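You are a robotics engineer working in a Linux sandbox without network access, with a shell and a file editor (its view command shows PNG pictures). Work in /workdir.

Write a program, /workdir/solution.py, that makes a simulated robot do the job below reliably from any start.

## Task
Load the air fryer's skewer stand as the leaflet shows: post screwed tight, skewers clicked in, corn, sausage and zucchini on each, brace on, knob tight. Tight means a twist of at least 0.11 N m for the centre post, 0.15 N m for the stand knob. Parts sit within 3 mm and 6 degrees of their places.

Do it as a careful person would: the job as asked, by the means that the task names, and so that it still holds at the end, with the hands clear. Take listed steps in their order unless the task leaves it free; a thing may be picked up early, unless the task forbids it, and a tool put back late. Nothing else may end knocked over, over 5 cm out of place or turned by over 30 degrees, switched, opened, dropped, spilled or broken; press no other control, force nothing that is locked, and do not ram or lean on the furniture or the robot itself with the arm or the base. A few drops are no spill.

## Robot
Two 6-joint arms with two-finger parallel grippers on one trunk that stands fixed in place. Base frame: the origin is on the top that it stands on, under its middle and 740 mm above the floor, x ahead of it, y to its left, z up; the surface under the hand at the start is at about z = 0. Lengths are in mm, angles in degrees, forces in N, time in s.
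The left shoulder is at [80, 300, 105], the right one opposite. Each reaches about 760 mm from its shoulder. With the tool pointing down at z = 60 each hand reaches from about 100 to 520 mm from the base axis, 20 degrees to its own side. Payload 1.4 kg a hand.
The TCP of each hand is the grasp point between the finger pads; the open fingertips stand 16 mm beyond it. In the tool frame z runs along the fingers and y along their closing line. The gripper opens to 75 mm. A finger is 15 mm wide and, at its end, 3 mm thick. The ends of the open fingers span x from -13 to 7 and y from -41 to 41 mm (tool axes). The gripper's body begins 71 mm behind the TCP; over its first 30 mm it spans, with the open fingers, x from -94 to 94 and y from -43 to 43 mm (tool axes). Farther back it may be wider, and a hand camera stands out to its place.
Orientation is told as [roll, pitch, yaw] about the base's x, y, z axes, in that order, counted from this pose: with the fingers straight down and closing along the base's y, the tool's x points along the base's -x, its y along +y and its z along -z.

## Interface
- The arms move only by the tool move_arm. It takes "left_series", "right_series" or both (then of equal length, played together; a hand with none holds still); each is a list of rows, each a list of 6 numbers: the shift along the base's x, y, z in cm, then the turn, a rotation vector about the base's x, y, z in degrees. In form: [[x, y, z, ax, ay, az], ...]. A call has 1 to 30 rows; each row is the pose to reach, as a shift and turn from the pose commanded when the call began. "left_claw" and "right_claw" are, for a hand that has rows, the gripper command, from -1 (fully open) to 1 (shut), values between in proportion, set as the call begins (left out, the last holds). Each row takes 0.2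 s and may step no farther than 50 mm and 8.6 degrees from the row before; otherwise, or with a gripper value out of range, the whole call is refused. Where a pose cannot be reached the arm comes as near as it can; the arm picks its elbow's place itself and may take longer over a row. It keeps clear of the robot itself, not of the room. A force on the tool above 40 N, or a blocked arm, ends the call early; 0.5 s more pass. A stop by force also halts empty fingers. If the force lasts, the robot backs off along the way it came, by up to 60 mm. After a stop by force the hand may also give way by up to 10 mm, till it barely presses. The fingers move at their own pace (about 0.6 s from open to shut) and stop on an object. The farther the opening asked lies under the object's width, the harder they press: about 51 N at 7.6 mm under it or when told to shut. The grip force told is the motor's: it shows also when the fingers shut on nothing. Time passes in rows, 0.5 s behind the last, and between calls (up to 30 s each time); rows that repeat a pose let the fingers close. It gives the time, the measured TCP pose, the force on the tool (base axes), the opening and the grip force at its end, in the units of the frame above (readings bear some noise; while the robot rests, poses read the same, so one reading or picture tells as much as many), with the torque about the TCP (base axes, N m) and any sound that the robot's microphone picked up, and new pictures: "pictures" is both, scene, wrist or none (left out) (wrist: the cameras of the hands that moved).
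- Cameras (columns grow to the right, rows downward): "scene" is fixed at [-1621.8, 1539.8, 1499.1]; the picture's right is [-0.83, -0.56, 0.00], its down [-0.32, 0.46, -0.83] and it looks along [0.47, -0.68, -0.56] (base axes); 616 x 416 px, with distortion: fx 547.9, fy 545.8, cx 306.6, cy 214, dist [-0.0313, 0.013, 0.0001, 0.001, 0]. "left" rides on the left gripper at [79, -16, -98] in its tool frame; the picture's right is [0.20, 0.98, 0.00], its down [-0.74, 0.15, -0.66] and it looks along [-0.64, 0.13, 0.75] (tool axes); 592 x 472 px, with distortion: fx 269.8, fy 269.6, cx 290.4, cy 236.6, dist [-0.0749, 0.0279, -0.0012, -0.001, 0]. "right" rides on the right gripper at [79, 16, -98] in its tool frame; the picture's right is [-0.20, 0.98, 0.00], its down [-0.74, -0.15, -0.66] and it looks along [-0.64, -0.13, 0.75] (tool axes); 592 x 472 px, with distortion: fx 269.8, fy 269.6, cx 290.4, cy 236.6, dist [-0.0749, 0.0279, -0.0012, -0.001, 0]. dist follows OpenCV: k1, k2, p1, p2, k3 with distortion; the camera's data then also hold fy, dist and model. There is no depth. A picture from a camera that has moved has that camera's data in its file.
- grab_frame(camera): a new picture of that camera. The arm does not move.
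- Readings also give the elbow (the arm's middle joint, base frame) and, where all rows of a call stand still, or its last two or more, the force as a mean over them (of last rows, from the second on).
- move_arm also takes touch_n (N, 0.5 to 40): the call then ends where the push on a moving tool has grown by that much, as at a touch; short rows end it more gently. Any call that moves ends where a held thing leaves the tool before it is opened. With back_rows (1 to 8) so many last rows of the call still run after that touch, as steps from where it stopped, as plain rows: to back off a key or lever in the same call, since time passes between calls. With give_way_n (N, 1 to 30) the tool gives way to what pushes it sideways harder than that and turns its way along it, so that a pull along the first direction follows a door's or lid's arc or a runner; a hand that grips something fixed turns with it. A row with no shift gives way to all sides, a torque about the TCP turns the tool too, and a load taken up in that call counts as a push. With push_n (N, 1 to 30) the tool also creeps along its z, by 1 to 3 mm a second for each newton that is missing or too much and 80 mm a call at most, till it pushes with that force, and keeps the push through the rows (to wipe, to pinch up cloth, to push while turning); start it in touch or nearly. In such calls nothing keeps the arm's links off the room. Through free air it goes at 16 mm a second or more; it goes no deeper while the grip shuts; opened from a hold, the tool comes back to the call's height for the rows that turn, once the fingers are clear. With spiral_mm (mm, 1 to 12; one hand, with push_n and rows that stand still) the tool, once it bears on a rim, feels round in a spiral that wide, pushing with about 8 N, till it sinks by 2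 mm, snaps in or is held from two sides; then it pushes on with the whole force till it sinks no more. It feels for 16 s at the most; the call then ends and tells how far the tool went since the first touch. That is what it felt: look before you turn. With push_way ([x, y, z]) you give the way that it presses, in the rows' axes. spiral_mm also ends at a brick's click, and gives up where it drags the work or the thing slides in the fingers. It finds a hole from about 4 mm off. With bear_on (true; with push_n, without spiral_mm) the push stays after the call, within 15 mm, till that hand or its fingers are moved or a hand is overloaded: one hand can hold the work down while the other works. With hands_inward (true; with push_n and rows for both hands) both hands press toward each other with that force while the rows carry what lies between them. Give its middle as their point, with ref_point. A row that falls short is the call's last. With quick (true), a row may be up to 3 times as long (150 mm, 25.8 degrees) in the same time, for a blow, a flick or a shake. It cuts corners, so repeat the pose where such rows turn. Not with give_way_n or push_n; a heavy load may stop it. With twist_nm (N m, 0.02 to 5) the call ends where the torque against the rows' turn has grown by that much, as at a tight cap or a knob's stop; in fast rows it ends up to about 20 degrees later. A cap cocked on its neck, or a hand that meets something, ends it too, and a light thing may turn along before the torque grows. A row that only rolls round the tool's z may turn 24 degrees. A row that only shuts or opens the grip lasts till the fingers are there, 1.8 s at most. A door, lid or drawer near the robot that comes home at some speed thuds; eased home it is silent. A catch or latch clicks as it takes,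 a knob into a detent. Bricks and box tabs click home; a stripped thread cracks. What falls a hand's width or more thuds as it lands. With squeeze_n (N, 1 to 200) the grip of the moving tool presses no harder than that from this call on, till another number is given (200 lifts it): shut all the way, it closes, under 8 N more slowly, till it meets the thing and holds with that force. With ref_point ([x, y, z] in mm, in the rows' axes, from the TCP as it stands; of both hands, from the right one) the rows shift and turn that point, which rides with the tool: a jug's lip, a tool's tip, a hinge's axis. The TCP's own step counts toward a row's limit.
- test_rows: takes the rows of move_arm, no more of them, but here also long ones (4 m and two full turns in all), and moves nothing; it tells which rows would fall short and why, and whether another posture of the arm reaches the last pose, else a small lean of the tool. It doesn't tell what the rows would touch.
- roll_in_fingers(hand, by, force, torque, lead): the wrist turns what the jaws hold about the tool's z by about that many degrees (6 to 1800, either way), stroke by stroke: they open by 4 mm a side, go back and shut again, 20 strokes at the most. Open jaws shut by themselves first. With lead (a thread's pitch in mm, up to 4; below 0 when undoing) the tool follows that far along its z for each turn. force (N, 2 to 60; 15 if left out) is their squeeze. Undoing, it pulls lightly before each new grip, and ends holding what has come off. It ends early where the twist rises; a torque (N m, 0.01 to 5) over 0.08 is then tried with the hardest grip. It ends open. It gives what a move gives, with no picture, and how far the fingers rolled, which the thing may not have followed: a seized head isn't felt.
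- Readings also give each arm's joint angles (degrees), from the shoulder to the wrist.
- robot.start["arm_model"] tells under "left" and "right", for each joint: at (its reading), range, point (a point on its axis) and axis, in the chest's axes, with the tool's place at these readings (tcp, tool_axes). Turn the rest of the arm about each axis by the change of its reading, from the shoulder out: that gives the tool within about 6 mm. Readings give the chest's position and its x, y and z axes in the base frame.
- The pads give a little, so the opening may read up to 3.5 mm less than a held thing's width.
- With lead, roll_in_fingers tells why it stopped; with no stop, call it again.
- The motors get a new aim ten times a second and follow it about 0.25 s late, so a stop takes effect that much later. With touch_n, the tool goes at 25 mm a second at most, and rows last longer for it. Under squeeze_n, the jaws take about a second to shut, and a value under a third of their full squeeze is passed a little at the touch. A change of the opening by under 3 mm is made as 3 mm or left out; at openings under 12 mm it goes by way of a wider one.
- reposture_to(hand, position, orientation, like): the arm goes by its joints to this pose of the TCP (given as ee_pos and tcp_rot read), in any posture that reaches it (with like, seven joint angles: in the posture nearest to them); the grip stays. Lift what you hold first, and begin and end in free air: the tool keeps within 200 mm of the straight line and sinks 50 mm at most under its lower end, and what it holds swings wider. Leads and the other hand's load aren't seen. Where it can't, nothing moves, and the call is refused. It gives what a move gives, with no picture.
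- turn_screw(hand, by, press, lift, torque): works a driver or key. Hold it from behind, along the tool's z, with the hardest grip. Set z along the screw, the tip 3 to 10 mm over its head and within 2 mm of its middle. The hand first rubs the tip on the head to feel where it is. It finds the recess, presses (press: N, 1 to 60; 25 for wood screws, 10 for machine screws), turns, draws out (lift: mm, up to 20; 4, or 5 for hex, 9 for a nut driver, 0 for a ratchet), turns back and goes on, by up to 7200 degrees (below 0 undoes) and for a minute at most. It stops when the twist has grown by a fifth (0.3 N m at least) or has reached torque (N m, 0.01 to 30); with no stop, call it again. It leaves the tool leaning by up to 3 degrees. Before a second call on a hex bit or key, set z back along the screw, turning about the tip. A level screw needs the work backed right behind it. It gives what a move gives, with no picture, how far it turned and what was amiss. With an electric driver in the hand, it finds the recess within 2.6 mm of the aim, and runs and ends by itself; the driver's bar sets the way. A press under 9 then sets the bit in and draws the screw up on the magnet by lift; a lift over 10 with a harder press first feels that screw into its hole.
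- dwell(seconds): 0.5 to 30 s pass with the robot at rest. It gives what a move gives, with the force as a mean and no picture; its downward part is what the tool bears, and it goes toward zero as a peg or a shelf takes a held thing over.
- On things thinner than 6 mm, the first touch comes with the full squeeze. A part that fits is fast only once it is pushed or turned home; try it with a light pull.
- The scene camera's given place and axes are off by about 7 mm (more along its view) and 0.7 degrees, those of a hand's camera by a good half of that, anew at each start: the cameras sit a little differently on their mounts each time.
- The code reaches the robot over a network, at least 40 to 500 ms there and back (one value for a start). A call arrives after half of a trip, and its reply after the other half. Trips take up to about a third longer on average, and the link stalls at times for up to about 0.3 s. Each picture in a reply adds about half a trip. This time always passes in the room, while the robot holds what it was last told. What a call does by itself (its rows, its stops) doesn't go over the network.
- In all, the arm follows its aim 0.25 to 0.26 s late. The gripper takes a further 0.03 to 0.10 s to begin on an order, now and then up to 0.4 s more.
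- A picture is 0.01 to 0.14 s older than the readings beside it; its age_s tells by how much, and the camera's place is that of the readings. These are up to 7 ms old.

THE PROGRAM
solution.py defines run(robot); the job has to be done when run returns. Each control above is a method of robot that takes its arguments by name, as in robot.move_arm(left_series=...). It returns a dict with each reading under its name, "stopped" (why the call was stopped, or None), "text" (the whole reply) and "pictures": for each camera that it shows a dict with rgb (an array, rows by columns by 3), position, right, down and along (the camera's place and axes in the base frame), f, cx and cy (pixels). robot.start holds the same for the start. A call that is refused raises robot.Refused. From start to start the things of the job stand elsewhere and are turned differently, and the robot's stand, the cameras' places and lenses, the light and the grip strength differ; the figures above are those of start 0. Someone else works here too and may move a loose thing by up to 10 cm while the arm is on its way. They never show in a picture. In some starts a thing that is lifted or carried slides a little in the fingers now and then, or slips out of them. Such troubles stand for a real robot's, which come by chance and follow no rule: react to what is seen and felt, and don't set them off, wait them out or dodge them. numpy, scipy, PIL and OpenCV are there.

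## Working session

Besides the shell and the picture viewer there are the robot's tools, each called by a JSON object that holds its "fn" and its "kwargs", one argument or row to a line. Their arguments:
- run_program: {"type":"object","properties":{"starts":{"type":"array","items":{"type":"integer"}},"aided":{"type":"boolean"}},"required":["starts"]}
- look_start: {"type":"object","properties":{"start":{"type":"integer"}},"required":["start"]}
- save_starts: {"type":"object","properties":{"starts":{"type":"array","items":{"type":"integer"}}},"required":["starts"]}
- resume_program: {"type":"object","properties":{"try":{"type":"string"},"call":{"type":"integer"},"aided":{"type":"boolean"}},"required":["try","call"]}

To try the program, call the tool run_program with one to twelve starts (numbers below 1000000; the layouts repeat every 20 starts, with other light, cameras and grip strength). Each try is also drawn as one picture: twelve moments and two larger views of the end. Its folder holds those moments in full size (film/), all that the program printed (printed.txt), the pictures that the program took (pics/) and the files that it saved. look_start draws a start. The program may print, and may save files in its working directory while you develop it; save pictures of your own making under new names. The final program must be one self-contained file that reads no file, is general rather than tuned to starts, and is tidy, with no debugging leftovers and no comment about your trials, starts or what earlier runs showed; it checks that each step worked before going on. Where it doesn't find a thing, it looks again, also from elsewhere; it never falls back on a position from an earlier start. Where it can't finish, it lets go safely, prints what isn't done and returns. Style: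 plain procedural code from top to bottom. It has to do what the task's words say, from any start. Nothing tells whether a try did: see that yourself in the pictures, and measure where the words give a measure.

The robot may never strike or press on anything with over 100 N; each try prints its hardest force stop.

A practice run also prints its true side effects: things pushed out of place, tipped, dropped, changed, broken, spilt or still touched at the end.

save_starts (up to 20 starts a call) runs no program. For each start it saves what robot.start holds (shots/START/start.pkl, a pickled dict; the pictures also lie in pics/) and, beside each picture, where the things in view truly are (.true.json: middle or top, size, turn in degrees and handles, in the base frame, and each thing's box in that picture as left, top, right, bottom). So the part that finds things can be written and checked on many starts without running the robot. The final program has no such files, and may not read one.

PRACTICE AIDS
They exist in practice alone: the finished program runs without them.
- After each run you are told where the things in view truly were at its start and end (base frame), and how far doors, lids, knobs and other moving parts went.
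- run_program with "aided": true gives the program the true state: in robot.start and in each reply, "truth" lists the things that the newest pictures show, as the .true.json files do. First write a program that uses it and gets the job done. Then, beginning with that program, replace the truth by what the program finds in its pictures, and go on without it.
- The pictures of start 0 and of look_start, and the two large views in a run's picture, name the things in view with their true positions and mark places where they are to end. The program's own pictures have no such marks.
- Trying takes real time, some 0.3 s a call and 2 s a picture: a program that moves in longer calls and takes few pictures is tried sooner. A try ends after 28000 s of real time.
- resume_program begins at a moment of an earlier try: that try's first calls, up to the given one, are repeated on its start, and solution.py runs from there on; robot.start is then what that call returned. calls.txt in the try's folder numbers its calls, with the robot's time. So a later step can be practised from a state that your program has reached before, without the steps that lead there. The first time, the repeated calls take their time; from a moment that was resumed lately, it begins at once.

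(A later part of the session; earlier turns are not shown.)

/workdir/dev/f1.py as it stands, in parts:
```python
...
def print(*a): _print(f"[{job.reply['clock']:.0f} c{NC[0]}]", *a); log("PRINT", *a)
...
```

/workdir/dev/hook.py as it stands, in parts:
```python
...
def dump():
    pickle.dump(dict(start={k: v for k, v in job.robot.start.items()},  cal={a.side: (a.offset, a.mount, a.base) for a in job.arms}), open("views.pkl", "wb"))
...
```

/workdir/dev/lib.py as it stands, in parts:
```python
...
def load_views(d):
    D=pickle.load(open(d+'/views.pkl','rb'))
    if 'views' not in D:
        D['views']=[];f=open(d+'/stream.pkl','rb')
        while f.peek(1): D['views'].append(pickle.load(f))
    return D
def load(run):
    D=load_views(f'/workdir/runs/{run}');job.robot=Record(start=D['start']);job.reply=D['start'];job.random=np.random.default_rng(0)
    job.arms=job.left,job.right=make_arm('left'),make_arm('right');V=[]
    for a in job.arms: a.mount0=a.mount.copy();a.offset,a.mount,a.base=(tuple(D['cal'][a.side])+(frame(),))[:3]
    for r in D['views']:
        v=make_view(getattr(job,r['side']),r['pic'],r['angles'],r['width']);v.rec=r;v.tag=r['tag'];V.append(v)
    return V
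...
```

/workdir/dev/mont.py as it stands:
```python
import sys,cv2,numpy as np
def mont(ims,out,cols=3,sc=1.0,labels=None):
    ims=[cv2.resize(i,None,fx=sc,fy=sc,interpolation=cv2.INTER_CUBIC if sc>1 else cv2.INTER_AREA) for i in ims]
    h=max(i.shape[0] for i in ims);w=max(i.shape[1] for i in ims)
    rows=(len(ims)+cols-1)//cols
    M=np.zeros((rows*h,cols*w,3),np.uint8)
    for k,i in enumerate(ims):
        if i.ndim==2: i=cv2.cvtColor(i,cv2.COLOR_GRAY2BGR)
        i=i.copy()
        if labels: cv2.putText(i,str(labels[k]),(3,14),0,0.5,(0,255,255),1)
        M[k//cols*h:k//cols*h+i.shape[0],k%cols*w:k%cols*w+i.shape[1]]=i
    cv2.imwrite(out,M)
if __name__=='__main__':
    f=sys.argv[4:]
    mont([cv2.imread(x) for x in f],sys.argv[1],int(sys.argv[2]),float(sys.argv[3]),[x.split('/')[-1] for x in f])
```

```bash
cd /workdir/runs/026_start124 && sed -n '274,290p' calls.txt | cut -c1-260; python3 - <<'E'
import sys; sys.path.insert(0,'/workdir/dev')
exec(open('/workdir/dev/lib.py').read())
D=load_views('.')
for v in D['views']:
    if v['call']>240:
        print(v['call'],v['side'],[(t['name'][-5:],t['centre'],t['tilt'],t['yaw']) for t in v['truth'] if t['name'] in('skewer board',) or t['name']=='skewer' and t['tilt']>2])
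E
python3 ../../dev/mont.py /workdir/pics/m.png 3 0.8 s0274_seen.jpg s0285_held.jpg s0286_held.jpg s0290_held.jpg s0291_held.jpg s0319_held.jpg
```

```text
274 610.8 s grab_frame
275 613.5 s move_arm
276 616.9 s move_arm
277 618.3 s move_arm
278 619.4 s dwell
279 622.4 s move_arm
280 622.7 s test_rows
281 627.5 s move_arm
282 628.0 s test_rows
283 632.2 s move_arm
284 632.3 s test_rows
285 632.4 s grab_frame
286 632.8 s grab_frame
287 637.2 s move_arm
288 640.6 s move_arm
289 644.0 s move_arm
290 644.1 s grab_frameTraceback (most recent call last):
  File "<stdin>", line 3, in <module>
  File "<string>", line 17, in load_views
FileNotFoundError: [Errno 2] No such file or directory: './views.pkl'
```

View /workdir/pics/m.png

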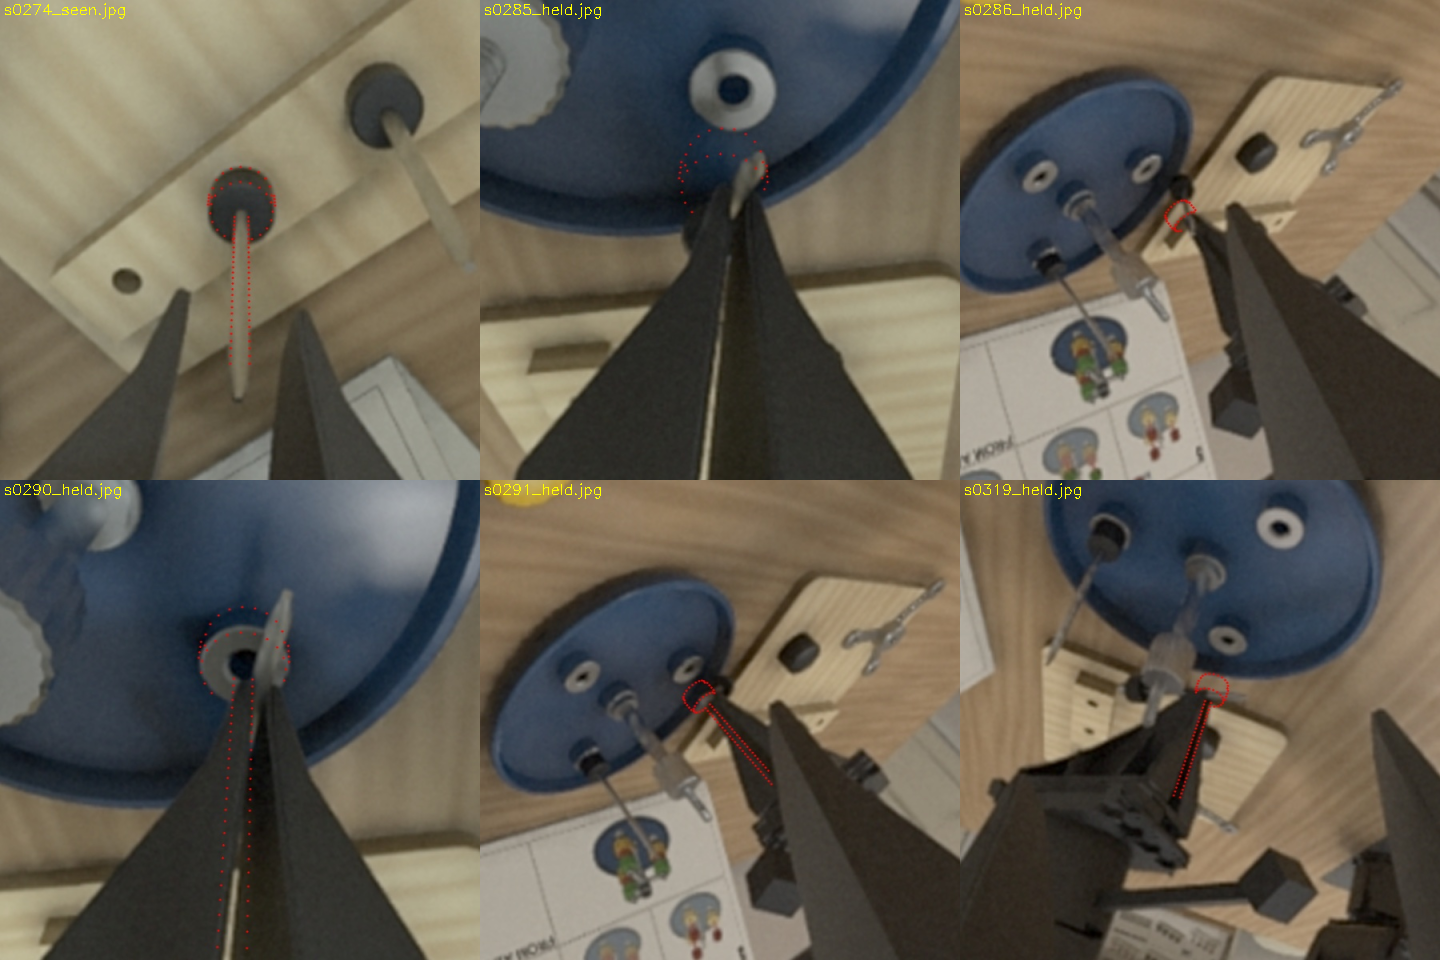

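```bash
cd /workdir/runs && ls 026_start124 | grep -v jpg; ls 026_start119 | grep -v -E "jpg|ck_"; tail -3 026_start124/log.txt | cut -c1-200; df -h /workdir | tail -1; du -sh /workdir/runs; grep -c . 026_start119/log.txt; cat 026_start119/printed.txt
```

```text
calls.txt
film
film.png
log.txt
pics
printed.txt
solution.py
stream.pkl
calls.txt
film
film.png
log.txt
pics
printed.txt
solution.py
stream.pkl
[934 c414] side stand dish 0.85 [317.8    1.27   0.14] lean 0.2 h -1.7 | true [320.   1.   9.] z 0.0 tilt 0 yaw -91.0
[934 c414] hold skewer 0.24 0.25 [ 2.41  2.5  -2.52  0.97 -0.3  -0.44]
[934 c414] held skewer 0.3 0.24 [302.91  53.28  24.26] lean 4.0 h 58.4 | true [316.  60.  40.] z 25.0 tilt 92 yaw -83.0
/dev/vda        252G   11G   71G  14% /
9.3G	/workdir/runs
596
corn: the corn is not home
corn: the corn is not home
sausage: INJECTED drop at carry
zucchini: INJECTED drop at hover
zucchini: the zucchini is not where it was
zucchini: INJECTED drop at carry
brace: INJECTED drop at lift
The skewer stand is loaded.
```

{"fn": "save_starts", "kwargs": {
  "starts": [118,119,120,121,123,124,126,127]
}}

```text
shots/118: start.pkl, pics/000_scene.true.json, pics/000_right.true.json, pics/000_left.true.json
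shots/119: start.pkl, pics/000_scene.true.json, pics/000_right.true.json, pics/000_left.true.json
shots/120: start.pkl, pics/000_scene.true.json, pics/000_right.true.json, pics/000_left.true.json
shots/121: start.pkl, pics/000_scene.true.json, pics/000_right.true.json, pics/000_left.true.json
shots/123: start.pkl, pics/000_scene.true.json, pics/000_right.true.json, pics/000_left.true.json
shots/124: start.pkl, pics/000_scene.true.json, pics/000_right.true.json, pics/000_left.true.json
shots/126: start.pkl, pics/000_scene.true.json, pics/000_right.true.json, pics/000_left.true.json
shots/127: start.pkl, pics/000_scene.true.json, pics/000_right.true.json, pics/000_left.true.json
```

```bash
cd /workdir && python3 - <<'E'
import pickle
for s in (118,119,120,121,123,124,126,127):
    d=f'runs/026_start{s}'; f=open(d+'/stream.pkl','rb'); cal={}
    while f.peek(1):
        r=pickle.load(f); cal[r['side']]=(r['offset'],r['mount'],r['base'])
    pickle.dump(dict(start=pickle.load(open(f'shots/{s}/start.pkl','rb')),cal=cal),open(d+'/views.pkl','wb'))
import sys; sys.path.insert(0,'/workdir/dev')
exec(open('/workdir/dev/lib.py').read())
D=load_views('runs/026_start124')
for v in D['views']:
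    if v['call']>240:
        print(v['call'],v['side'],[(t['name'][-5:],t['centre'],t['tilt'],t['yaw']) for t in v['truth'] if t['name'] in('skewer board',) or t['name']=='skewer' and t['tilt']>2])
E
grep -n -E "inspect (corn|zucch|saus)|seen zucch" runs/026_start119/log.txt runs/026_start118/log.txt runs/026_start120/log.txt | sed -E 's/  +/ /g; s/runs.026_//' | awk '$6<0.3 || $7>7 {print}' | cut -c1-190
```

```text
249 left [('board', [320.0, 225.0, 12.0], 0, -90.0)]
250 right [('board', [320.0, 225.0, 12.0], 0, -90.0)]
254 left [('board', [320.0, 225.0, 12.0], 0, -90.0)]
255 right [('board', [320.0, 225.0, 12.0], 0, -90.0)]
270 left [('board', [320.0, 225.0, 12.0], 0, -90.0)]
274 left [('board', [320.0, 225.0, 12.0], 0, -90.0)]
285 left [('kewer', [300.0, 61.0, 48.0], 48, 19.0), ('board', [320.0, 225.0, 12.0], 0, -90.0)]
286 right [('kewer', [300.0, 61.0, 48.0], 48, 19.0), ('board', [320.0, 225.0, 12.0], 0, -90.0)]
290 left [('kewer', [297.0, 52.0, 39.0], 66, 3.0), ('board', [320.0, 225.0, 12.0], 0, -90.0)]
291 right [('kewer', [297.0, 52.0, 39.0], 66, 3.0), ('board', [320.0, 225.0, 12.0], 0, -90.0)]
295 left [('kewer', [298.0, 52.0, 39.0], 67, 2.0), ('board', [320.0, 225.0, 12.0], 0, -90.0)]
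296 right [('kewer', [298.0, 52.0, 39.0], 67, 2.0), ('board', [320.0, 225.0, 12.0], 0, -90.0)]
300 left [('kewer', [295.0, 93.0, 20.0], 86, -15.0), ('board', [320.0, 233.0, 12.0], 0, -90.0)]
301 right [('kewer', [295.0, 93.0, 20.0], 86, -15.0), ('board', [320.0, 233.0, 12.0], 0, -90.0)]
310 right [('kewer', [235.0, 436.0, 246.0], 112, -71.0), ('board', [320.0, 233.0, 12.0], 0, -90.0)]
318 left [('kewer', [313.0, 75.0, 46.0], 83, -44.0), ('board', [320.0, 233.0, 12.0], 0, -90.0)]
319 right [('kewer', [313.0, 75.0, 46.0], 83, -44.0), ('board', [320.0, 233.0, 12.0], 0, -90.0)]
323 left [('kewer', [313.0, 67.0, 34.0], 81, -43.0), ('board', [320.0, 233.0, 12.0], 0, -90.0)]
324 right [('kewer', [313.0, 67.0, 34.0], 81, -43.0), ('board', [320.0, 233.0, 12.0], 0, -90.0)]
327 left [('kewer', [314.0, 70.0, 34.0], 82, -43.0), ('board', [320.0, 233.0, 12.0], 0, -90.0)]
328 right [('kewer', [314.0, 70.0, 34.0], 82, -43.0), ('board', [320.0, 233.0, 12.0], 0, -90.0)]
352 right [('kewer', [236.0, 428.0, 252.0], 124, -78.0), ('board', [320.0, 233.0, 12.0], 0, -90.0)]
361 left [('kewer', [315.0, 70.0, 54.0], 94, -54.0), ('board', [320.0, 233.0, 12.0], 0, -90.0)]
362 right [('kewer', [315.0, 70.0, 54.0], 94, -54.0), ('board', [320.0, 233.0, 12.0], 0, -90.0)]
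365 left [('kewer', [311.0, 65.0, 39.0], 91, -51.0), ('board', [320.0, 233.0, 12.0], 0, -90.0)]
366 right [('kewer', [311.0, 65.0, 39.0], 91, -51.0), ('board', [320.0, 233.0, 12.0], 0, -90.0)]
370 left [('kewer', [306.0, 66.0, 33.0], 84, -45.0), ('board', [320.0, 233.0, 12.0], 0, -90.0)]
371 right [('kewer', [306.0, 66.0, 33.0], 84, -45.0), ('board', [320.0, 233.0, 12.0], 0, -90.0)]
375 left [('kewer', [307.0, 62.0, 28.0], 84, -45.0), ('board', [320.0, 233.0, 12.0], 0, -90.0)]
376 right [('kewer', [307.0, 62.0, 28.0], 84, -45.0), ('board', [320.0, 233.0, 12.0], 0, -90.0)]
380 left [('kewer', [301.0, 59.0, 28.0], 81, -42.0), ('board', [320.0, 233.0, 12.0], 0, -90.0)]
381 right [('kewer', [301.0, 59.0, 28.0], 81, -42.0), ('board', [320.0, 233.0, 12.0], 0, -90.0)]
405 right [('kewer', [240.0, 430.0, 247.0], 144, -91.0), ('board', [320.0, 233.0, 12.0], 0, -90.0)]
413 left [('kewer', [318.0, 63.0, 40.0], 92, -83.0), ('board', [320.0, 233.0, 12.0], 0, -90.0)]
414 right [('kewer', [318.0, 63.0, 40.0], 92, -83.0), ('board', [320.0, 233.0, 12.0], 0, -90.0)]
start119/log.txt:246:[955 c393] inspect corn 0.68 0.0 0.02 [369.6 -11.03 30.24] lean 0.2 h 2.8 | true [369. -12. 39.] z 30.0 tilt 0 yaw -131.0
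start119/log.txt:295:[1191 c495] inspect corn 0.65 0.0 -0.21 [288.83 31.07 30.39] lean 0.4 h 2.8 | true [289. 31. 39.] z 30.0 tilt 0 yaw -11.0
start119/log.txt:346:[1462 c623] inspect sausage 0.34 0.0 -5.51 [367.01 -10.71 41.95] lean 0.4 h 2.9 | true [434. -94. 9.] z 0.0 tilt 0 yaw 141.0
start119/log.txt:425:[1853 c787] seen zucchini 0.45 0.63 [ 265.89 -260.54 9.93] lean 0.0 h 0.0 | true [ 266. -258. 19.] z 10.0 tilt 0 yaw -70.0
start119/log.txt:447:[2056 c877] seen zucchini 0.25 0.0 [ 380.61 -430.35 -0.14] lean 0.1 h 0.0 | true [ 348. -437. 9.] z 0.0 tilt 0 yaw 114.0
start119/log.txt:449:[2087 c891] inspect zucchini 0.38 0.0 -3.78 [289.34 29.03 62.54] lean 0.0 h 2.9 | true [371. -11. 75.] z 66.0 tilt 0 yaw -30.0
start119/log.txt:467:[2204 c948] seen zucchini 0.64 0.68 [ 341.06 -442.51 -0.09] lean 0.0 h 0.0 | true [ 344. -438. 9.] z 0.0 tilt 0 yaw 114.0
start119/log.txt:488:[2377 c1032] seen zucchini 0.53 0.62 [ 403.44 -185.93 9.73] lean 0.1 h 0.0 | true [ 404. -185. 19.] z 10.0 tilt 0 yaw 172.0
start118/log.txt:261:[1255 c473] inspect corn 0.34 0.0 67.63 [239.81 22.5 94.45] lean 0.5 h -2.0 | true [318. 64. 39.] z 30.0 tilt 0 yaw 156.0
start118/log.txt:337:[1625 c623] inspect sausage 0.39 0.0 3.29 [242.84 111.36 51.53] lean 0.4 h -1.1 | true [317. 66. 57.] z 48.0 tilt 0 yaw -105.0
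start118/log.txt:375:[1803 c702] inspect sausage 0.43 0.0 3.29 [242.41 111.45 51.28] lean 0.4 h -1.0 | true [317. 65. 57.] z 48.0 tilt 0 yaw -105.0
start118/log.txt:430:[2093 c826] inspect sausage 0.4 0.0 -5.73 [234.43 18.85 42.53] lean 0.2 h -2.1 | true [242. 113. 57.] z 48.0 tilt 0 yaw 90.0
start118/log.txt:464:[2269 c907] inspect sausage 0.4 0.0 -3.98 [236.81 23.74 41.86] lean 0.4 h -2.3 | true [315. 63. 57.] z 48.0 tilt 0 yaw -105.0
start118/log.txt:498:[2462 c994] inspect sausage 0.35 0.0 -1.82 [238.69 22.97 46.97] lean 0.3 h -1.1 | true [316. 65. 57.] z 48.0 tilt 0 yaw -105.0
start118/log.txt:534:[2657 c1081] seen zucchini 0.47 0.46 [117.71 -82.09 -0.65] lean 0.1 h 0.0 | true [119. -84. 9.] z 0.0 tilt 0 yaw 177.0
start118/log.txt:552:[2761 c1118] seen zucchini 0.55 0.57 [ 250.41 -236.04 9.65] lean 0.1 h -0.0 | true [ 249. -232. 19.] z 10.0 tilt 0 yaw -82.0
start118/log.txt:556:[2818 c1141] inspect zucchini 0.48 0.0 1.63 [241.35 114.68 65.88] lean 0.4 h -2.1 | true [318. 66. 75.] z 66.0 tilt 0 yaw 147.0
start118/log.txt:577:[2970 c1199] seen zucchini 0.47 0.56 [ 248.35 -234.8 10.47] lean 0.1 h -0.0 | true [ 240. -232. 19.] z 10.0 tilt 0 yaw -81.0
start118/log.txt:598:[3074 c1239] seen zucchini 0.53 0.51 [ 357.92 -100.75 8.73] lean 25.0 h -0.1 | true [353. -92. 17.] z -1.0 tilt 25 yaw -167.0
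start118/log.txt:602:[3133 c1262] inspect zucchini 0.46 0.0 -4.9 [238.01 24.88 58.71] lean 0.5 h -1.7 | true [317. 67. 75.] z 66.0 tilt 0 yaw 147.0
start118/log.txt:619:[3265 c1318] seen zucchini 0.45 0.43 [358.28 -97.02 7.84] lean 24.6 h -0.6 | true [355. -89. 16.] z -1.0 tilt 23 yaw -168.0
start118/log.txt:635:[3349 c1348] inspect zucchini 0.16 0.12 2.76 [239.28 22.14 69.12] lean 0.2 h -2.1 | true [239. 25. 57.] z 48.0 tilt 0 yaw -150.0
start120/log.txt:243:[923 c407] inspect corn 0.35 0.0 56.58 [264.05 92.12 86.65] lean 0.4 h -3.8 | true [234. 39. 15.] z 6.0 tilt 180 yaw -178.0
start120/log.txt:294:[1169 c517] inspect corn 0.35 0.0 -6.54 [257.3 3.59 23.81] lean 0.2 h -4.0 | true [235. 39. 15.] z 6.0 tilt 180 yaw -178.0
start120/log.txt:324:[1330 c593] inspect corn 0.29 0.0 -2.75 [257.53 1.32 27.41] lean 0.2 h -3.9 | true [234. 40. 15.] z 6.0 tilt 180 yaw -178.0
start120/log.txt:359:[1536 c687] inspect corn 0.4 0.0 74.65 [259.37 0.01 104.94] lean 0.3 h -4.2 | true [234. 39. 15.] z 6.0 tilt 180 yaw -178.0
start120/log.txt:496:[2110 c973] seen zucchini 0.36 0.0 [ 277.69 -245.41 22.46] lean 80.1 h 106.3 | true [ 216. -214. 19.] z 10.0 tilt 0 yaw -70.0
start120/log.txt:498:[2132 c987] inspect zucchini 0.45 0.0 -4.45 [338.6 40.04 61.2 ] lean 0.5 h -4.2 | true [ 387. -104. 19.] z 10.0 tilt 0 yaw 116.0
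start120/log.txt:521:[2264 c1048] seen zucchini 0.5 0.56 [ 282.07 -155.82 10.42] lean 0.1 h 0.0 | true [ 278. -156. 19.] z 10.0 tilt 0 yaw -89.0
start120/log.txt:539:[2330 c1080] seen zucchini 0.45 0.58 [ 217.06 -215.28 10.08] lean 0.0 h 0.0 | true [ 212. -213. 19.] z 10.0 tilt 0 yaw -70.0
start120/log.txt:543:[2386 c1105] inspect zucchini 0.32 0.0 -5.92 [262.96 93.09 60.69] lean 0.4 h -4.0 | true [270. 72. 94.] z 70.0 tilt 42 yaw -37.0
start120/log.txt:565:[2504 c1165] seen zucchini 0.56 0.55 [ 385.36 -102.02 9.14] lean 0.1 h 0.0 | true [ 384. -104. 19.] z 10.0 tilt 0 yaw 116.0
start120/log.txt:583:[2605 c1211] inspect zucchini 0.17 0.0 37.35 [254.71 0.38 102.66] lean 0.3 h -4.3 | true [265. 92. 75.] z 66.0 tilt 0 yaw -89.0
start120/log.txt:600:[2743 c1280] inspect zucchini 0.35 0.0 -1.52 [260.54 -0.03 64.49] lean 0.5 h -4.0 | true [273. 61. 25.] z 0.0 tilt 90 yaw -148.0
start120/log.txt:618:[2881 c1354] inspect zucchini 0.17 0.0 38.09 [258.72 -1.4 103.64] lean 0.6 h -4.2 | true [339. 41. 75.] z 66.0 tilt 0 yaw -103.0
```

```bash
cd /workdir && ls && wc -l src/*.py && cat build.sh && ls runs 2>/dev/null | tail -5
```

```text
__pycache__
build.sh
dev
pics
runs
shots
solution.py
src
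src_025
start0
  214 src/10_base.py
  149 src/15_shapes.py
  204 src/20_move.py
  244 src/30_see.py
  164 src/40_calibrate.py
  224 src/50_survey.py
  334 src/60_handle.py
  142 src/70_mount.py
  117 src/90_run.py
 1792 total
#!/bin/bash
cd /workdir
cat src/*.py > solution.py
if [ -n "$1" ]; then cat dev/hook.py >> solution.py; for f in "$@"; do cat dev/$f.py >> solution.py; done; fi
python3 -m py_compile solution.py && wc -l solution.py
026_start121
026_start123
026_start124
026_start126
026_start127
```

```bash
cd /workdir && cat src/10_base.py src/15_shapes.py src/20_move.py
```

```text
"""Loads the air fryer's skewer stand: post, skewers, corn, sausage, zucchini, brace, knob.

Lengths are in mm, angles in degrees, forces in N. A pose is a 4 x 4 matrix. A thing's own frame
has its origin in the middle of its underside and z along its axis.
"""
from contextlib import suppress
from functools import lru_cache
from itertools import count as counter
from types import SimpleNamespace as Record

import cv2
import numpy as np
from numpy.linalg import inv as inverse
from scipy.ndimage import binary_fill_holes, grey_dilation
from scipy.optimize import least_squares
from scipy.spatial import ConvexHull
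from scipy.spatial.transform import Rotation

UP = np.array([0.0, 0.0, 1.0])
TOOL_DOWN = np.diag([-1.0, 1.0, -1.0])
JOINTS = [0, 1, 3, 4, 5, 6]
JOINT_FRICTION = np.array([0.27, 0.62, 0.52, 0.40, 0.38, 0.42])
JOINT_STIFFNESS = np.array([80.0, 80.0, 80.0, 10.0, 10.0, 10.0])
WIGGLE = JOINT_FRICTION * [1, 1, -1, 1, 1, 1]
LEAST_BEND = 6.0
FULL_OPENING = 75.0
NUMBERS = counter()

job = Record()


class Setback(Exception):
    """A step did not work out."""


def expect(condition, trouble):
    if not condition:
        raise Setback(trouble)


# ---------------------------------------------------------------- poses

def turn(vector):
    return cv2.Rodrigues(np.radians(np.array(vector, float)))[0]


def turn_of(axes):
    return Rotation.from_matrix(axes).as_rotvec(degrees=True)


def frame(place=(0, 0, 0), axes=np.eye(3)):
    pose = np.eye(4)
    pose[:3, :3], pose[:3, 3] = axes, place
    return pose


def carry(pose, points):
    return np.asarray(points, float) @ pose[:3, :3].T + pose[:3, 3]


def shifted(pose, shift):
    return frame(pose[:3, 3] + shift, pose[:3, :3])


def stepped(pose, step):
    """The pose shifted and turned by six numbers given in its own axes."""
    return pose @ frame(step[:3], turn(step[3:]))


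def step_between(start, end):
    change = inverse(start) @ end
    return np.r_[change[:3, 3], turn_of(change[:3, :3])]


def unit(vector):
    return vector / np.maximum(np.linalg.norm(vector, axis=-1, keepdims=True), 1e-9)


def cross(a, b):
    return np.array([a[1] * b[2] - a[2] * b[1], a[2] * b[0] - a[0] * b[2], a[0] * b[1] - a[1] * b[0]])


def angle_about(axis, start, end):
    return np.degrees(np.arctan2(axis @ cross(start, end), start @ end - (axis @ start) * (axis @ end)))


def lean(pose):
    return np.degrees(np.arccos(np.clip(pose[2, 2], -1, 1)))


def heading_of(pose):
    return np.degrees(np.arctan2(pose[1, 0] - pose[0, 1], pose[0, 0] + pose[1, 1]))


def ring(count):
    angles = np.arange(count) * 2 * np.pi / count
    return np.c_[np.cos(angles), np.sin(angles), np.zeros(count)]


def tool_axes(heading, tilt):
    """Fingers pointing down, tilted forward by tilt towards the heading."""
    return turn([0, 0, heading]) @ turn([0, -tilt, 0]) @ TOOL_DOWN


# ---------------------------------------------------------------- arm kinematics

def make_arm(side):
    start = job.robot.start
    model = start["arm_model"][side]
    chest = np.array(start["chest position"])
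    arm = Record(side=side, sign=1 if side == "left" else -1, held=None, grip=None, source=None, sway=0.0)
    arm.offset, arm.base, arm.sightings = np.zeros(6), frame(), []
    arm.at = np.array(model["at"])[JOINTS]
    arm.limits = np.array(model["range"])[JOINTS]
    arm.axes = unit(np.array(model["axis"])[JOINTS])
    arm.points = np.array(model["point"])[JOINTS] + chest
    arm.limits[2, 0] = arm.at[2] - angle_about(arm.axes[1], *np.diff(arm.points[1:4], axis=0)) + LEAST_BEND
    arm.home = frame(model["tcp"] + chest, Rotation.from_matrix(np.transpose(model["tool_axes"])).as_matrix())
    arm.wrist = arm.points[5] + arm.axes[5] * (arm.axes[5] @ (arm.points[4] - arm.points[5]))
    arm.command = read_pose(arm)
    picture = start["pictures"][side]
    camera_axes = Rotation.from_matrix(np.transpose([picture[k] for k in ("right", "down", "along")]))
    arm.mount = inverse(read_pose(arm)) @ frame(picture["position"], camera_axes.as_matrix())
    return arm


def links(arm, angles):
    """How each link has moved from the model's posture."""
    moved, chain = np.eye(4), []
    for axis, point, change in zip(arm.axes, arm.points, angles - arm.at):
        rotation = turn(axis * change)
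        moved = moved @ frame(point - rotation @ point, rotation)
        chain.append(moved)
    return chain


def forward(arm, angles):
    return links(arm, angles)[-1] @ arm.home


def true_pose(arm, angles):
    """Where the tool truly is at some joint readings, going by the calibration."""
    return arm.base @ forward(arm, angles + arm.offset)


def joint_angles(arm, pose):
    """The elbow-up joint angles for a tool pose; beyond the arm's length, the elbow is straight."""
    axes, points = arm.axes, arm.points
    moved = pose @ inverse(arm.home)
    wrist = carry(moved, arm.wrist)
    swing = angle_about(axes[0], arm.wrist - points[0], wrist - points[0])
    back = turn(-swing * axes[0])
    wrist, rotation = back @ (wrist - points[0]) + points[0], back @ moved[:3, :3]
    pitch = angle_about(axes[1], cross(axes[1], axes[5]), cross(axes[1], rotation @ axes[5]))
    rotation = turn(-pitch * axes[1]) @ rotation
    bend = angle_about(axes[4], axes[5], rotation @ axes[5])
    roll = angle_about(axes[5], axes[4], turn(-bend * axes[4]) @ rotation @ axes[4])
    span = wrist + turn(pitch * axes[1]) @ (points[3] - arm.wrist) - points[1]
    upper, fore = points[2] - points[1], points[3] - points[2]
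    cosine = (span @ span - upper @ upper - fore @ fore) / (2 * np.sqrt((upper @ upper) * (fore @ fore)))
    elbow = np.degrees(np.arccos(np.clip(cosine, -1, 1))) - angle_about(axes[1], upper, fore)
    shoulder = angle_about(axes[1], upper + turn(elbow * axes[1]) @ fore, span)
    return arm.at + [swing, shoulder, elbow, (pitch - shoulder - elbow + 180) % 360 - 180, bend, roll]


def joint_room(arm, angles):
    return min((angles - arm.limits[:, 0]).min(), (arm.limits[:, 1] - angles).min())


def solve(arm, pose, room=3.0):
    """The joint readings that truly bring the tool to a pose, or None if out of reach."""
    angles = joint_angles(arm, inverse(arm.base) @ pose)
    if min(joint_room(arm, angles - arm.offset), angles[2] - arm.limits[2, 0]) < room:
        return None
    return angles - arm.offset


def posture_for(arm, pose):
    angles = solve(arm, pose, 0.5)
    expect(angles is not None, f"the {arm.side} arm cannot reach that far")
    return angles


def read_pose(arm):
    rotation = Rotation.from_euler("xyz", job.reply[arm.side + "_tcp_rot"], degrees=True)
    return frame(job.reply[arm.side + "_ee_pos"], rotation.as_matrix() @ TOOL_DOWN)


def read_angles(arm):
    return joint_angles(arm, read_pose(arm))


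def tool_pose(arm):
    return true_pose(arm, read_angles(arm))


def other_arm(arm):
    return job.right if arm is job.left else job.left


def bearing(arm, place):
    return np.degrees(np.arctan2(*(place - arm.points[0])[1::-1]))


def opening(arm):
    return job.reply[arm.side + "_gripper_width"]


def deflection(arm, angles, force, point):
    """How far the soft joints must be commanded ahead for the tool to exert a force at a point."""
    chain = [arm.base @ link for link in links(arm, angles + arm.offset)]
    torques = [(link[:3, :3] @ axis) @ cross(point - carry(link, origin), force) / 1000
               for link, axis, origin in zip(chain, arm.axes, arm.points)]
    return np.degrees(torques / JOINT_STIFFNESS)


# ---------------------------------------------------------------- shapes of the things

ANY, BRIGHT, BLUE = 0, 1, 2
TINTS = np.array([[0.0, 0.0, 0.0], [0.6, 0.6, 0.52], [-0.68, -0.04, 0.73]])
SOCKET_TOP = 18.0
SPOKES = 52.0 * ring(3)
FOOD_HEIGHT = 18.0
FOODS = ("corn", "sausage", "zucchini")


def circle(x, y, radius, z, tint=ANY):
    """An edge as rows of point, tangent and tint: the colour that grows to its right (or fades, if negative)."""
    outward = ring(int(10 + 1.3 * radius))
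    return np.c_[outward * radius + [x, y, z], np.cross(UP, outward), np.full(len(outward), tint)]


def line(start, end, tint=ANY, spacing=3.0):
    start, end = np.array(start, float), np.array(end, float)
    count = max(2, int(np.linalg.norm(end - start) / spacing))
    points = np.linspace(start, end, count + 2)[1:-1]
    return np.c_[points, np.tile(unit(end - start), (count, 1)), np.full(count, tint)]


def skin(x, y, radius, low, high):
    """Points on the wall and the ends of an upright cylinder."""
    wall = ring(int(4 + radius)) * radius
    layers = [wall + [x, y, z] for z in np.linspace(low, high, 2 + int((high - low) / 6))]
    return np.vstack(layers + [wall[::2] * 0.5 + [x, y, z] for z in (low, high)])


def make_shape(drums, edges=(), solids=(), cloud=None, slabs=()):
    """Drums (x, y, radius, low, high, bevel) show their rims and sides; solids only stand in the way."""
    cores = [(x, y, radius - bevel, low + bevel, high - bevel) for x, y, radius, low, high, bevel in drums]
    rims = [circle(x, y, radius, z) for x, y, radius, low, high in cores for z in (low, high) if radius > 2.5]
    cloud = np.vstack([skin(*solid[:5]) for solid in [*drums, *solids]]) if cloud is None else cloud
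    return Record(drums=drums, edges=np.vstack(rims + list(edges)), solids=cores + list(solids), cloud=cloud,
                  slabs=slabs, height=cloud[:, 2].max(), radius=np.hypot(cloud[:, 0], cloud[:, 1]).max())


def dish_shape():
    sockets = np.vstack([SPOKES, [0, 0, 0]])
    edges = [circle(0, 0, 90, 15.5, -BLUE)] + [circle(x, y, 11.1, SOCKET_TOP, -BRIGHT) for x, y, _ in sockets]
    solids = [(x, y, 11, 0, SOCKET_TOP) for x, y, _ in sockets]
    rim = [ring(94) * 89 + z * UP for z in (8, 15.5)]
    return make_shape([], edges, solids, np.vstack([skin(*solid) for solid in solids] + rim))


def brace_shape():
    drums = [(0, 0, 13, 0, 12, 0.3)] + [(x, y, 9, 0, 5, 0.3) for x, y, _ in SPOKES]
    edges = [circle(0, 0, 3.5, 12)] + [circle(x, y, 3, 5) for x, y, _ in SPOKES]
    for outward in ring(3):
        for side in (-1, 1):
            edges.append(line(*[outward * r + side * 5.5 * cross(UP, outward) + 3 * UP for r in (13, 44)]))
    return make_shape(drums, edges, [(x, y, 5, 0, 3) for r in (18, 28, 38) for x, y, _ in ring(3) * r])


def food_shape(radius):
    return make_shape([(0, 0, radius, 0, FOOD_HEIGHT, 0.7)], [circle(0, 0, 3.5, FOOD_HEIGHT)])


def leaflet_shape():
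    corners = np.array([[0, 210, 0], [0, -210, 0], [96, -210, 265], [96, 210, 265]], float)
    edges = [line(a, b, -BRIGHT, 10) for a, b in zip(corners, np.roll(corners, -1, 0))]
    rows = [*np.linspace(corners[:2], corners[:1:-1], 20), corners[:2] + [192, 0, 0]]
    return make_shape([], edges, cloud=np.vstack([np.linspace(a, b, 29) for a, b in rows]))


def board_shape(*slabs):
    """Level boards, each as its middle and half its size; the lower one is brighter than the table."""
    edges, cloud = [], []
    for k, (middle, half) in enumerate(slabs):
        corners = middle + np.array([[1, -1, 1], [1, 1, 1], [-1, 1, 1], [-1, -1, 1]]) * half
        for a, b in zip(corners, np.roll(corners, -1, 0)):
            inset = unit(b - a) * (1 if k else 14)
            edges.append(line(a + inset, b - inset, ANY if k else -BRIGHT, 6))
            cloud.append(line(a, b, spacing=5)[:, :3])
    return make_shape([], edges, cloud=np.vstack(cloud), slabs=slabs)


def finger_shape():
    """The outline of the open fingers as the hand's own camera sees it."""
    corners = np.array([[7.09, 21.96, -51.22], [7.34, 6.44, -14.61], [7, 1.89, 12.5], [7, -0.89, 11.64],
                        [-4.31, -0.8, 12.12], [-23.74, -0.33, -10], [-60.25, 2.4, -50]]) + [0, FULL_OPENING / 2, 0]
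    sides = [corners, corners[::-1] * [1, -1, 1]]
    return make_shape([], [line(a, b, BRIGHT, 2.5) for side in sides for a, b in zip(side, side[1:])], cloud=corners)


SHAPES = {
    "dish": dish_shape(),
    "post": make_shape([(0, 0, 3, 0, 10, 0), (0, 0, 8, 10, 13, 0.3), (0, 0, 5, 13, 62, 0),
                        (0, 0, 11, 62, 82, 0.3), (0, 0, 3, 82, 106, 0)]),
    "skewer": make_shape([(0, 0, 9, 10, 22, 0.7), (0, 0, 1.8, 22, 90, 0)],
                         solids=[(0, 0, 3, 0, 10), (0, 0, 1, 90, 96)]),
    "corn": food_shape(22),
    "sausage": food_shape(17),
    "zucchini": food_shape(20),
    "brace": brace_shape(),
    "knob": make_shape([(0, 0, 15, 0, 18, 0.7)]),
    "leaflet": leaflet_shape(),
    "vegetable board": board_shape(([0, 0, 5], [110, 115, 5])),
    "skewer board": board_shape(([0, 0, 5], [95, 100, 5]), ([50, 0, 16.5], [15, 85, 6.5])),
    "unseen": make_shape([], [circle(0, 0, 1, 0)], cloud=np.zeros((1, 3)),
                         slabs=[([0, 0, 0], [900, 900, 135]), ([1350, 0, 0], [900, 900, 900])]),
    "fingers": finger_shape(),
}


def make_thing(kind, pose):
    return Record(number=next(NUMBERS), kind=kind, pose=pose, mounted=False, score=0.0)


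def cloud_of(things):
    return np.vstack([carry(thing.pose, SHAPES[thing.kind].cloud) for thing in things] + [np.zeros((0, 3))])


FINGER_FRONT = np.array([[6.0, 3.0, 15.5], [6.0, 8.5, -10.0], [6.0, 25.0, -50.0], [6.0, 25.0, -69.0]])
FINGER_BACK = np.array([[-7.0, 0.0, 16.0], [-24.5, 0.0, -10.0], [-50.0, 0.0, -50.0], [-94.0, 0.0, -69.0]])


def box(xs, ys, zs):
    return np.array([[x, y, z] for x in xs for y in ys for z in zs], float)


def convex(corners):
    hull = ConvexHull(corners)
    corners = hull.points[hull.vertices]
    middle = (corners.min(0) + corners.max(0)) / 2
    return Record(corners=corners, faces=np.unique(hull.equations.round(4), axis=0), middle=middle,
                  radius=np.linalg.norm(corners - middle, axis=1).max())


@lru_cache(maxsize=None)
def gripper_solids(width):
    """The fingers and the gripper's front as convex solids in the tool frame."""
    pieces = [[[x, side * (width / 2 + y), front[2]]
               for front, back in zip(FINGER_FRONT[k:k + 2], FINGER_BACK[k:k + 2])
               for x in (front[0], back[0]) for y in (0, front[1])] for side in (-1, 1) for k in range(3)]
    return [convex(corners) for corners in pieces + [box((-94, 7), (-50, 50), (-63, -102))]]


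def hand_solids(arm, width, kind=None, grip=None):
    """The whole hand, with a thing of some kind held at the pose grip in the tool frame."""
    solids = gripper_solids(round(width)) + [convex(box((-84, -10), (-34, 34), (-102, -215))),
                                             convex(carry(arm.mount, box((-24, 24), (-24, 24), (-28, 2))))]
    for x, y, radius, low, high in SHAPES[kind].solids if kind else ():
        solids.append(convex(carry(grip, np.vstack([ring(8) * radius + [x, y, z] for z in (low, high)]))))
    return solids
# ---------------------------------------------------------------- moving

def call(control, **arguments):
    try:
        job.reply = getattr(job.robot, control)(**arguments)
    except job.robot.Refused as refusal:
        raise Setback(f"{control} was refused: {refusal}") from refusal
    job.heard += str(job.reply.get("heard", ""))
    return job.reply


def series(arm, postures):
    """The rows for some postures, with turns that run on past half a turn."""
    rows = [np.zeros(6)]
    for angles in postures:
        pose = forward(arm, angles)
        vector = turn_of(pose[:3, :3] @ arm.command[:3, :3].T)
        if np.linalg.norm(vector - rows[-1][3:]) > 180:
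            vector -= 360 * unit(vector)
        rows.append(np.r_[(pose[:3, 3] - arm.command[:3, 3]) / 10, vector])
    return {arm.side + "_series": np.array(rows[1:]).tolist()}


def move(arm, postures, **options):
    """Commands up to 30 postures. False if the robot stopped on the way."""
    reply = call("move_arm", **series(arm, postures), **options)
    stopped = reply["stopped"] or "out of reach" in reply["text"]
    arm.command = read_pose(arm) if stopped else forward(arm, postures[-1])
    expect("left the tool" not in reply["text"], "it slipped out of the fingers")
    return not stopped


def play(arm, postures, **options):
    """Commands any series of postures, with more in between where they lie far apart."""
    postures = [step for a, b in zip([commanded(arm), *postures], postures) for step in sweep(arm, a, b, 45, 8.2)]
    return all(move(arm, postures[first:first + 30], **options) for first in range(0, len(postures), 30))


def allowed(arm, postures, trouble="fall short"):
    """Whether the robot would let the arm through these postures without that trouble."""
    rows = series(arm, postures[::-1][::len(postures) // 30 + 1][::-1])
    try:
        return trouble not in job.robot.test_rows(**rows)["text"]
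    except job.robot.Refused:
        return False


def commanded(arm):
    return joint_angles(arm, arm.command)


def sweep(arm, start, end, pace=40.0, angle=7.5):
    """Postures from one to another, no more than a pace and an angle apart at the tool."""
    count = 1
    while True:
        postures = [start + (end - start) * k / count for k in range(count + 1)]
        poses = [forward(arm, angles) for angles in postures]
        steps = np.array([step_between(a, b) for a, b in zip(poses, poses[1:])])
        excess = max(np.linalg.norm(steps[:, :3], axis=1).max() / pace,
                     np.linalg.norm(steps[:, 3:], axis=1).max() / angle)
        if excess <= 1:
            return postures[1:]
        count = max(count + 1, int(count * excess))


def wiggled(postures, first=2.0, last=2.0):
    """Adds a small to-and-fro to each joint, which keeps its friction from sticking."""
    sizes = np.linspace(first, last, len(postures))
    return [angles + WIGGLE * size * (-1) ** k for k, (angles, size) in enumerate(zip(postures, sizes))]


def fading(angles, count=12):
    return wiggled([angles] * count, 2.5, 0.9) + [angles]


def trust_reading(arm, share=0.7):
    """After settling in free air, the reading tells where the command truly lies."""
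    arm.command = stepped(arm.command, share * step_between(arm.command, read_pose(arm)))


def set_opening(arm, width, squeeze=200):
    move(arm, [commanded(arm)] * 3, squeeze_n=squeeze, **{arm.side + "_claw": 1 - 2 * width / FULL_OPENING})


def straight(arm, start, end, pace):
    """Postures that take the tool along a straight line between two poses, or None."""
    step = step_between(start, end)
    count = int(max(np.linalg.norm(step[:3]) / pace, np.linalg.norm(step[3:]) / min(pace, 5))) + 1
    postures = [solve(arm, stepped(start, step * k / count), 0.5) for k in range(1, count + 1)]
    return None if any(angles is None for angles in postures) else postures


def settle(arm, pose, within=0.6):
    """Brings the tool precisely to a nearby pose in free air."""
    goal = posture_for(arm, pose)
    for _ in range(3):
        play(arm, sweep(arm, commanded(arm), goal, 10) + fading(goal))
        trust_reading(arm)
        if np.linalg.norm(tool_pose(arm)[:3, 3] - pose[:3, 3]) < within:
            break


# ---------------------------------------------------------------- keeping clear of things

def surroundings(arm, without=()):
    """Everything that the hand must not touch: points on the things, and the boards as slabs."""
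    other = other_arm(arm)
    other_hand = np.vstack([(solid.corners + solid.corners[:, None]).reshape(-1, 3) / 2
                            for solid in hand_solids(other, opening(other))])
    things = [thing for thing in job.things if thing not in without and thing is not arm.held]
    slabs = [(inverse(thing.pose @ frame(middle)), half) for thing in things for middle, half in SHAPES[thing.kind].slabs]
    return Record(points=np.vstack([cloud_of(things), job.fixed, carry(tool_pose(other), other_hand)]), slabs=slabs)


def clearance(tool, solids, room, ease=1.0):
    """How near the hand comes to anything; gaps to the table and the boards count ease times. 60 is far."""
    corners = carry(tool, np.vstack([solid.corners for solid in solids]))
    gaps = [corners[:, 2].min()] + [(np.abs(carry(back, corners)) - half).max(1).min() for back, half in room.slabs]
    gap = min(60.0, ease * min(gaps))
    local = carry(inverse(tool), room.points)
    local = local[(local ** 2).sum(1) < 300 ** 2]
    for solid in solids:
        near = local[((local - solid.middle) ** 2).sum(1) < (solid.radius + gap) ** 2]
        if len(near):
            gap = min(gap, (near @ solid.faces[:, :3].T + solid.faces[:, 3]).max(1).min())
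    return gap


def raised(arm, angles, height):
    """A posture with the tool that much higher, tilted forward if it has to be."""
    pose = shifted(true_pose(arm, angles), height * UP)
    level = turn(arm.axes[0] * angles[0]) @ arm.axes[1]
    for tilt in range(0, 45, 5):
        higher = solve(arm, frame(pose[:3, 3], turn(-tilt * level) @ pose[:3, :3]))
        if higher is not None:
            return higher
    return angles


def route(arm, start, goal, margin):
    """Postures that lead from one to the other with room to spare, or None."""
    solids = hand_solids(arm, opening(arm), arm.held and arm.held.kind, arm.grip)
    around = surroundings(arm)

    def room(angles):
        return clearance(true_pose(arm, angles), solids, around)

    def leg(first, last, least):
        fine, postures, share = [first] + sweep(arm, first, last, 8), [], 0
        for angles in fine[1:]:
            gap = room(angles)
            if gap < least:
                return None
            share += 8 / np.clip(gap, 8, 32)
            if share >= 1:
                postures.append(angles)
                share = 0
        return postures + [last] * 2

    if room(goal) < margin:
        return None
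    tight = min(margin, room(start) - 1.5)
    detours = [[]] + [[raised(arm, start, up), raised(arm, goal, down)]
                      for up, down in ((30, 30), (30, 70), (70, 30), (70, 70), (120, 70), (70, 120), (130, 130))]
    detours += [[raised(arm, start, 30), raised(arm, (start + goal) / 2 + job.random.normal(0, 1, 6) * [15, 20, 20, 0, 0, 0], 60),
                 raised(arm, goal, 30)] for _ in range(25)]
    for stops in detours:
        stops, postures = [start] + stops + [goal], [start]
        for k, (first, last) in enumerate(zip(stops, stops[1:])):
            part = leg(first, last, margin if k else tight) if joint_room(arm, last) > 0 else None
            if part is None:
                break
            for angles in part:
                postures += sweep(arm, postures[-1], angles)
        else:
            return postures[1:]
    return None


def travel(arm, goal, margin=12, onward=()):
    """Moves the arm to a posture around whatever is in the way, if it can go onward from there."""
    if goal is None or any(angles is None for angles in onward):
        return False
    postures = route(arm, commanded(arm), goal, margin)
    return postures is not None and allowed(arm, [*postures, *onward]) and play(arm, postures)


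def park(arm):
    """Draws the hand back to its own side, high over the table."""
    goal = np.array([-35.0, -25, 95, 80, 90, 0])
    if np.abs(commanded(arm) - goal).max() > 1:
        expect(any(travel(arm, goal, margin) for margin in (20, 8, 2)), f"the {arm.side} hand cannot draw back")
    if arm.held is None and opening(arm) < FULL_OPENING - 3:
        set_opening(arm, FULL_OPENING)


def rise(arm, height):
    """Takes the hand straight up by that much, or as far as it gets."""
    here = tool_pose(arm)
    for height in np.arange(height, 0, -8.0):
        postures = straight(arm, here, shifted(here, height * UP), 5)
        if postures is not None:
            play(arm, postures)
            break
```

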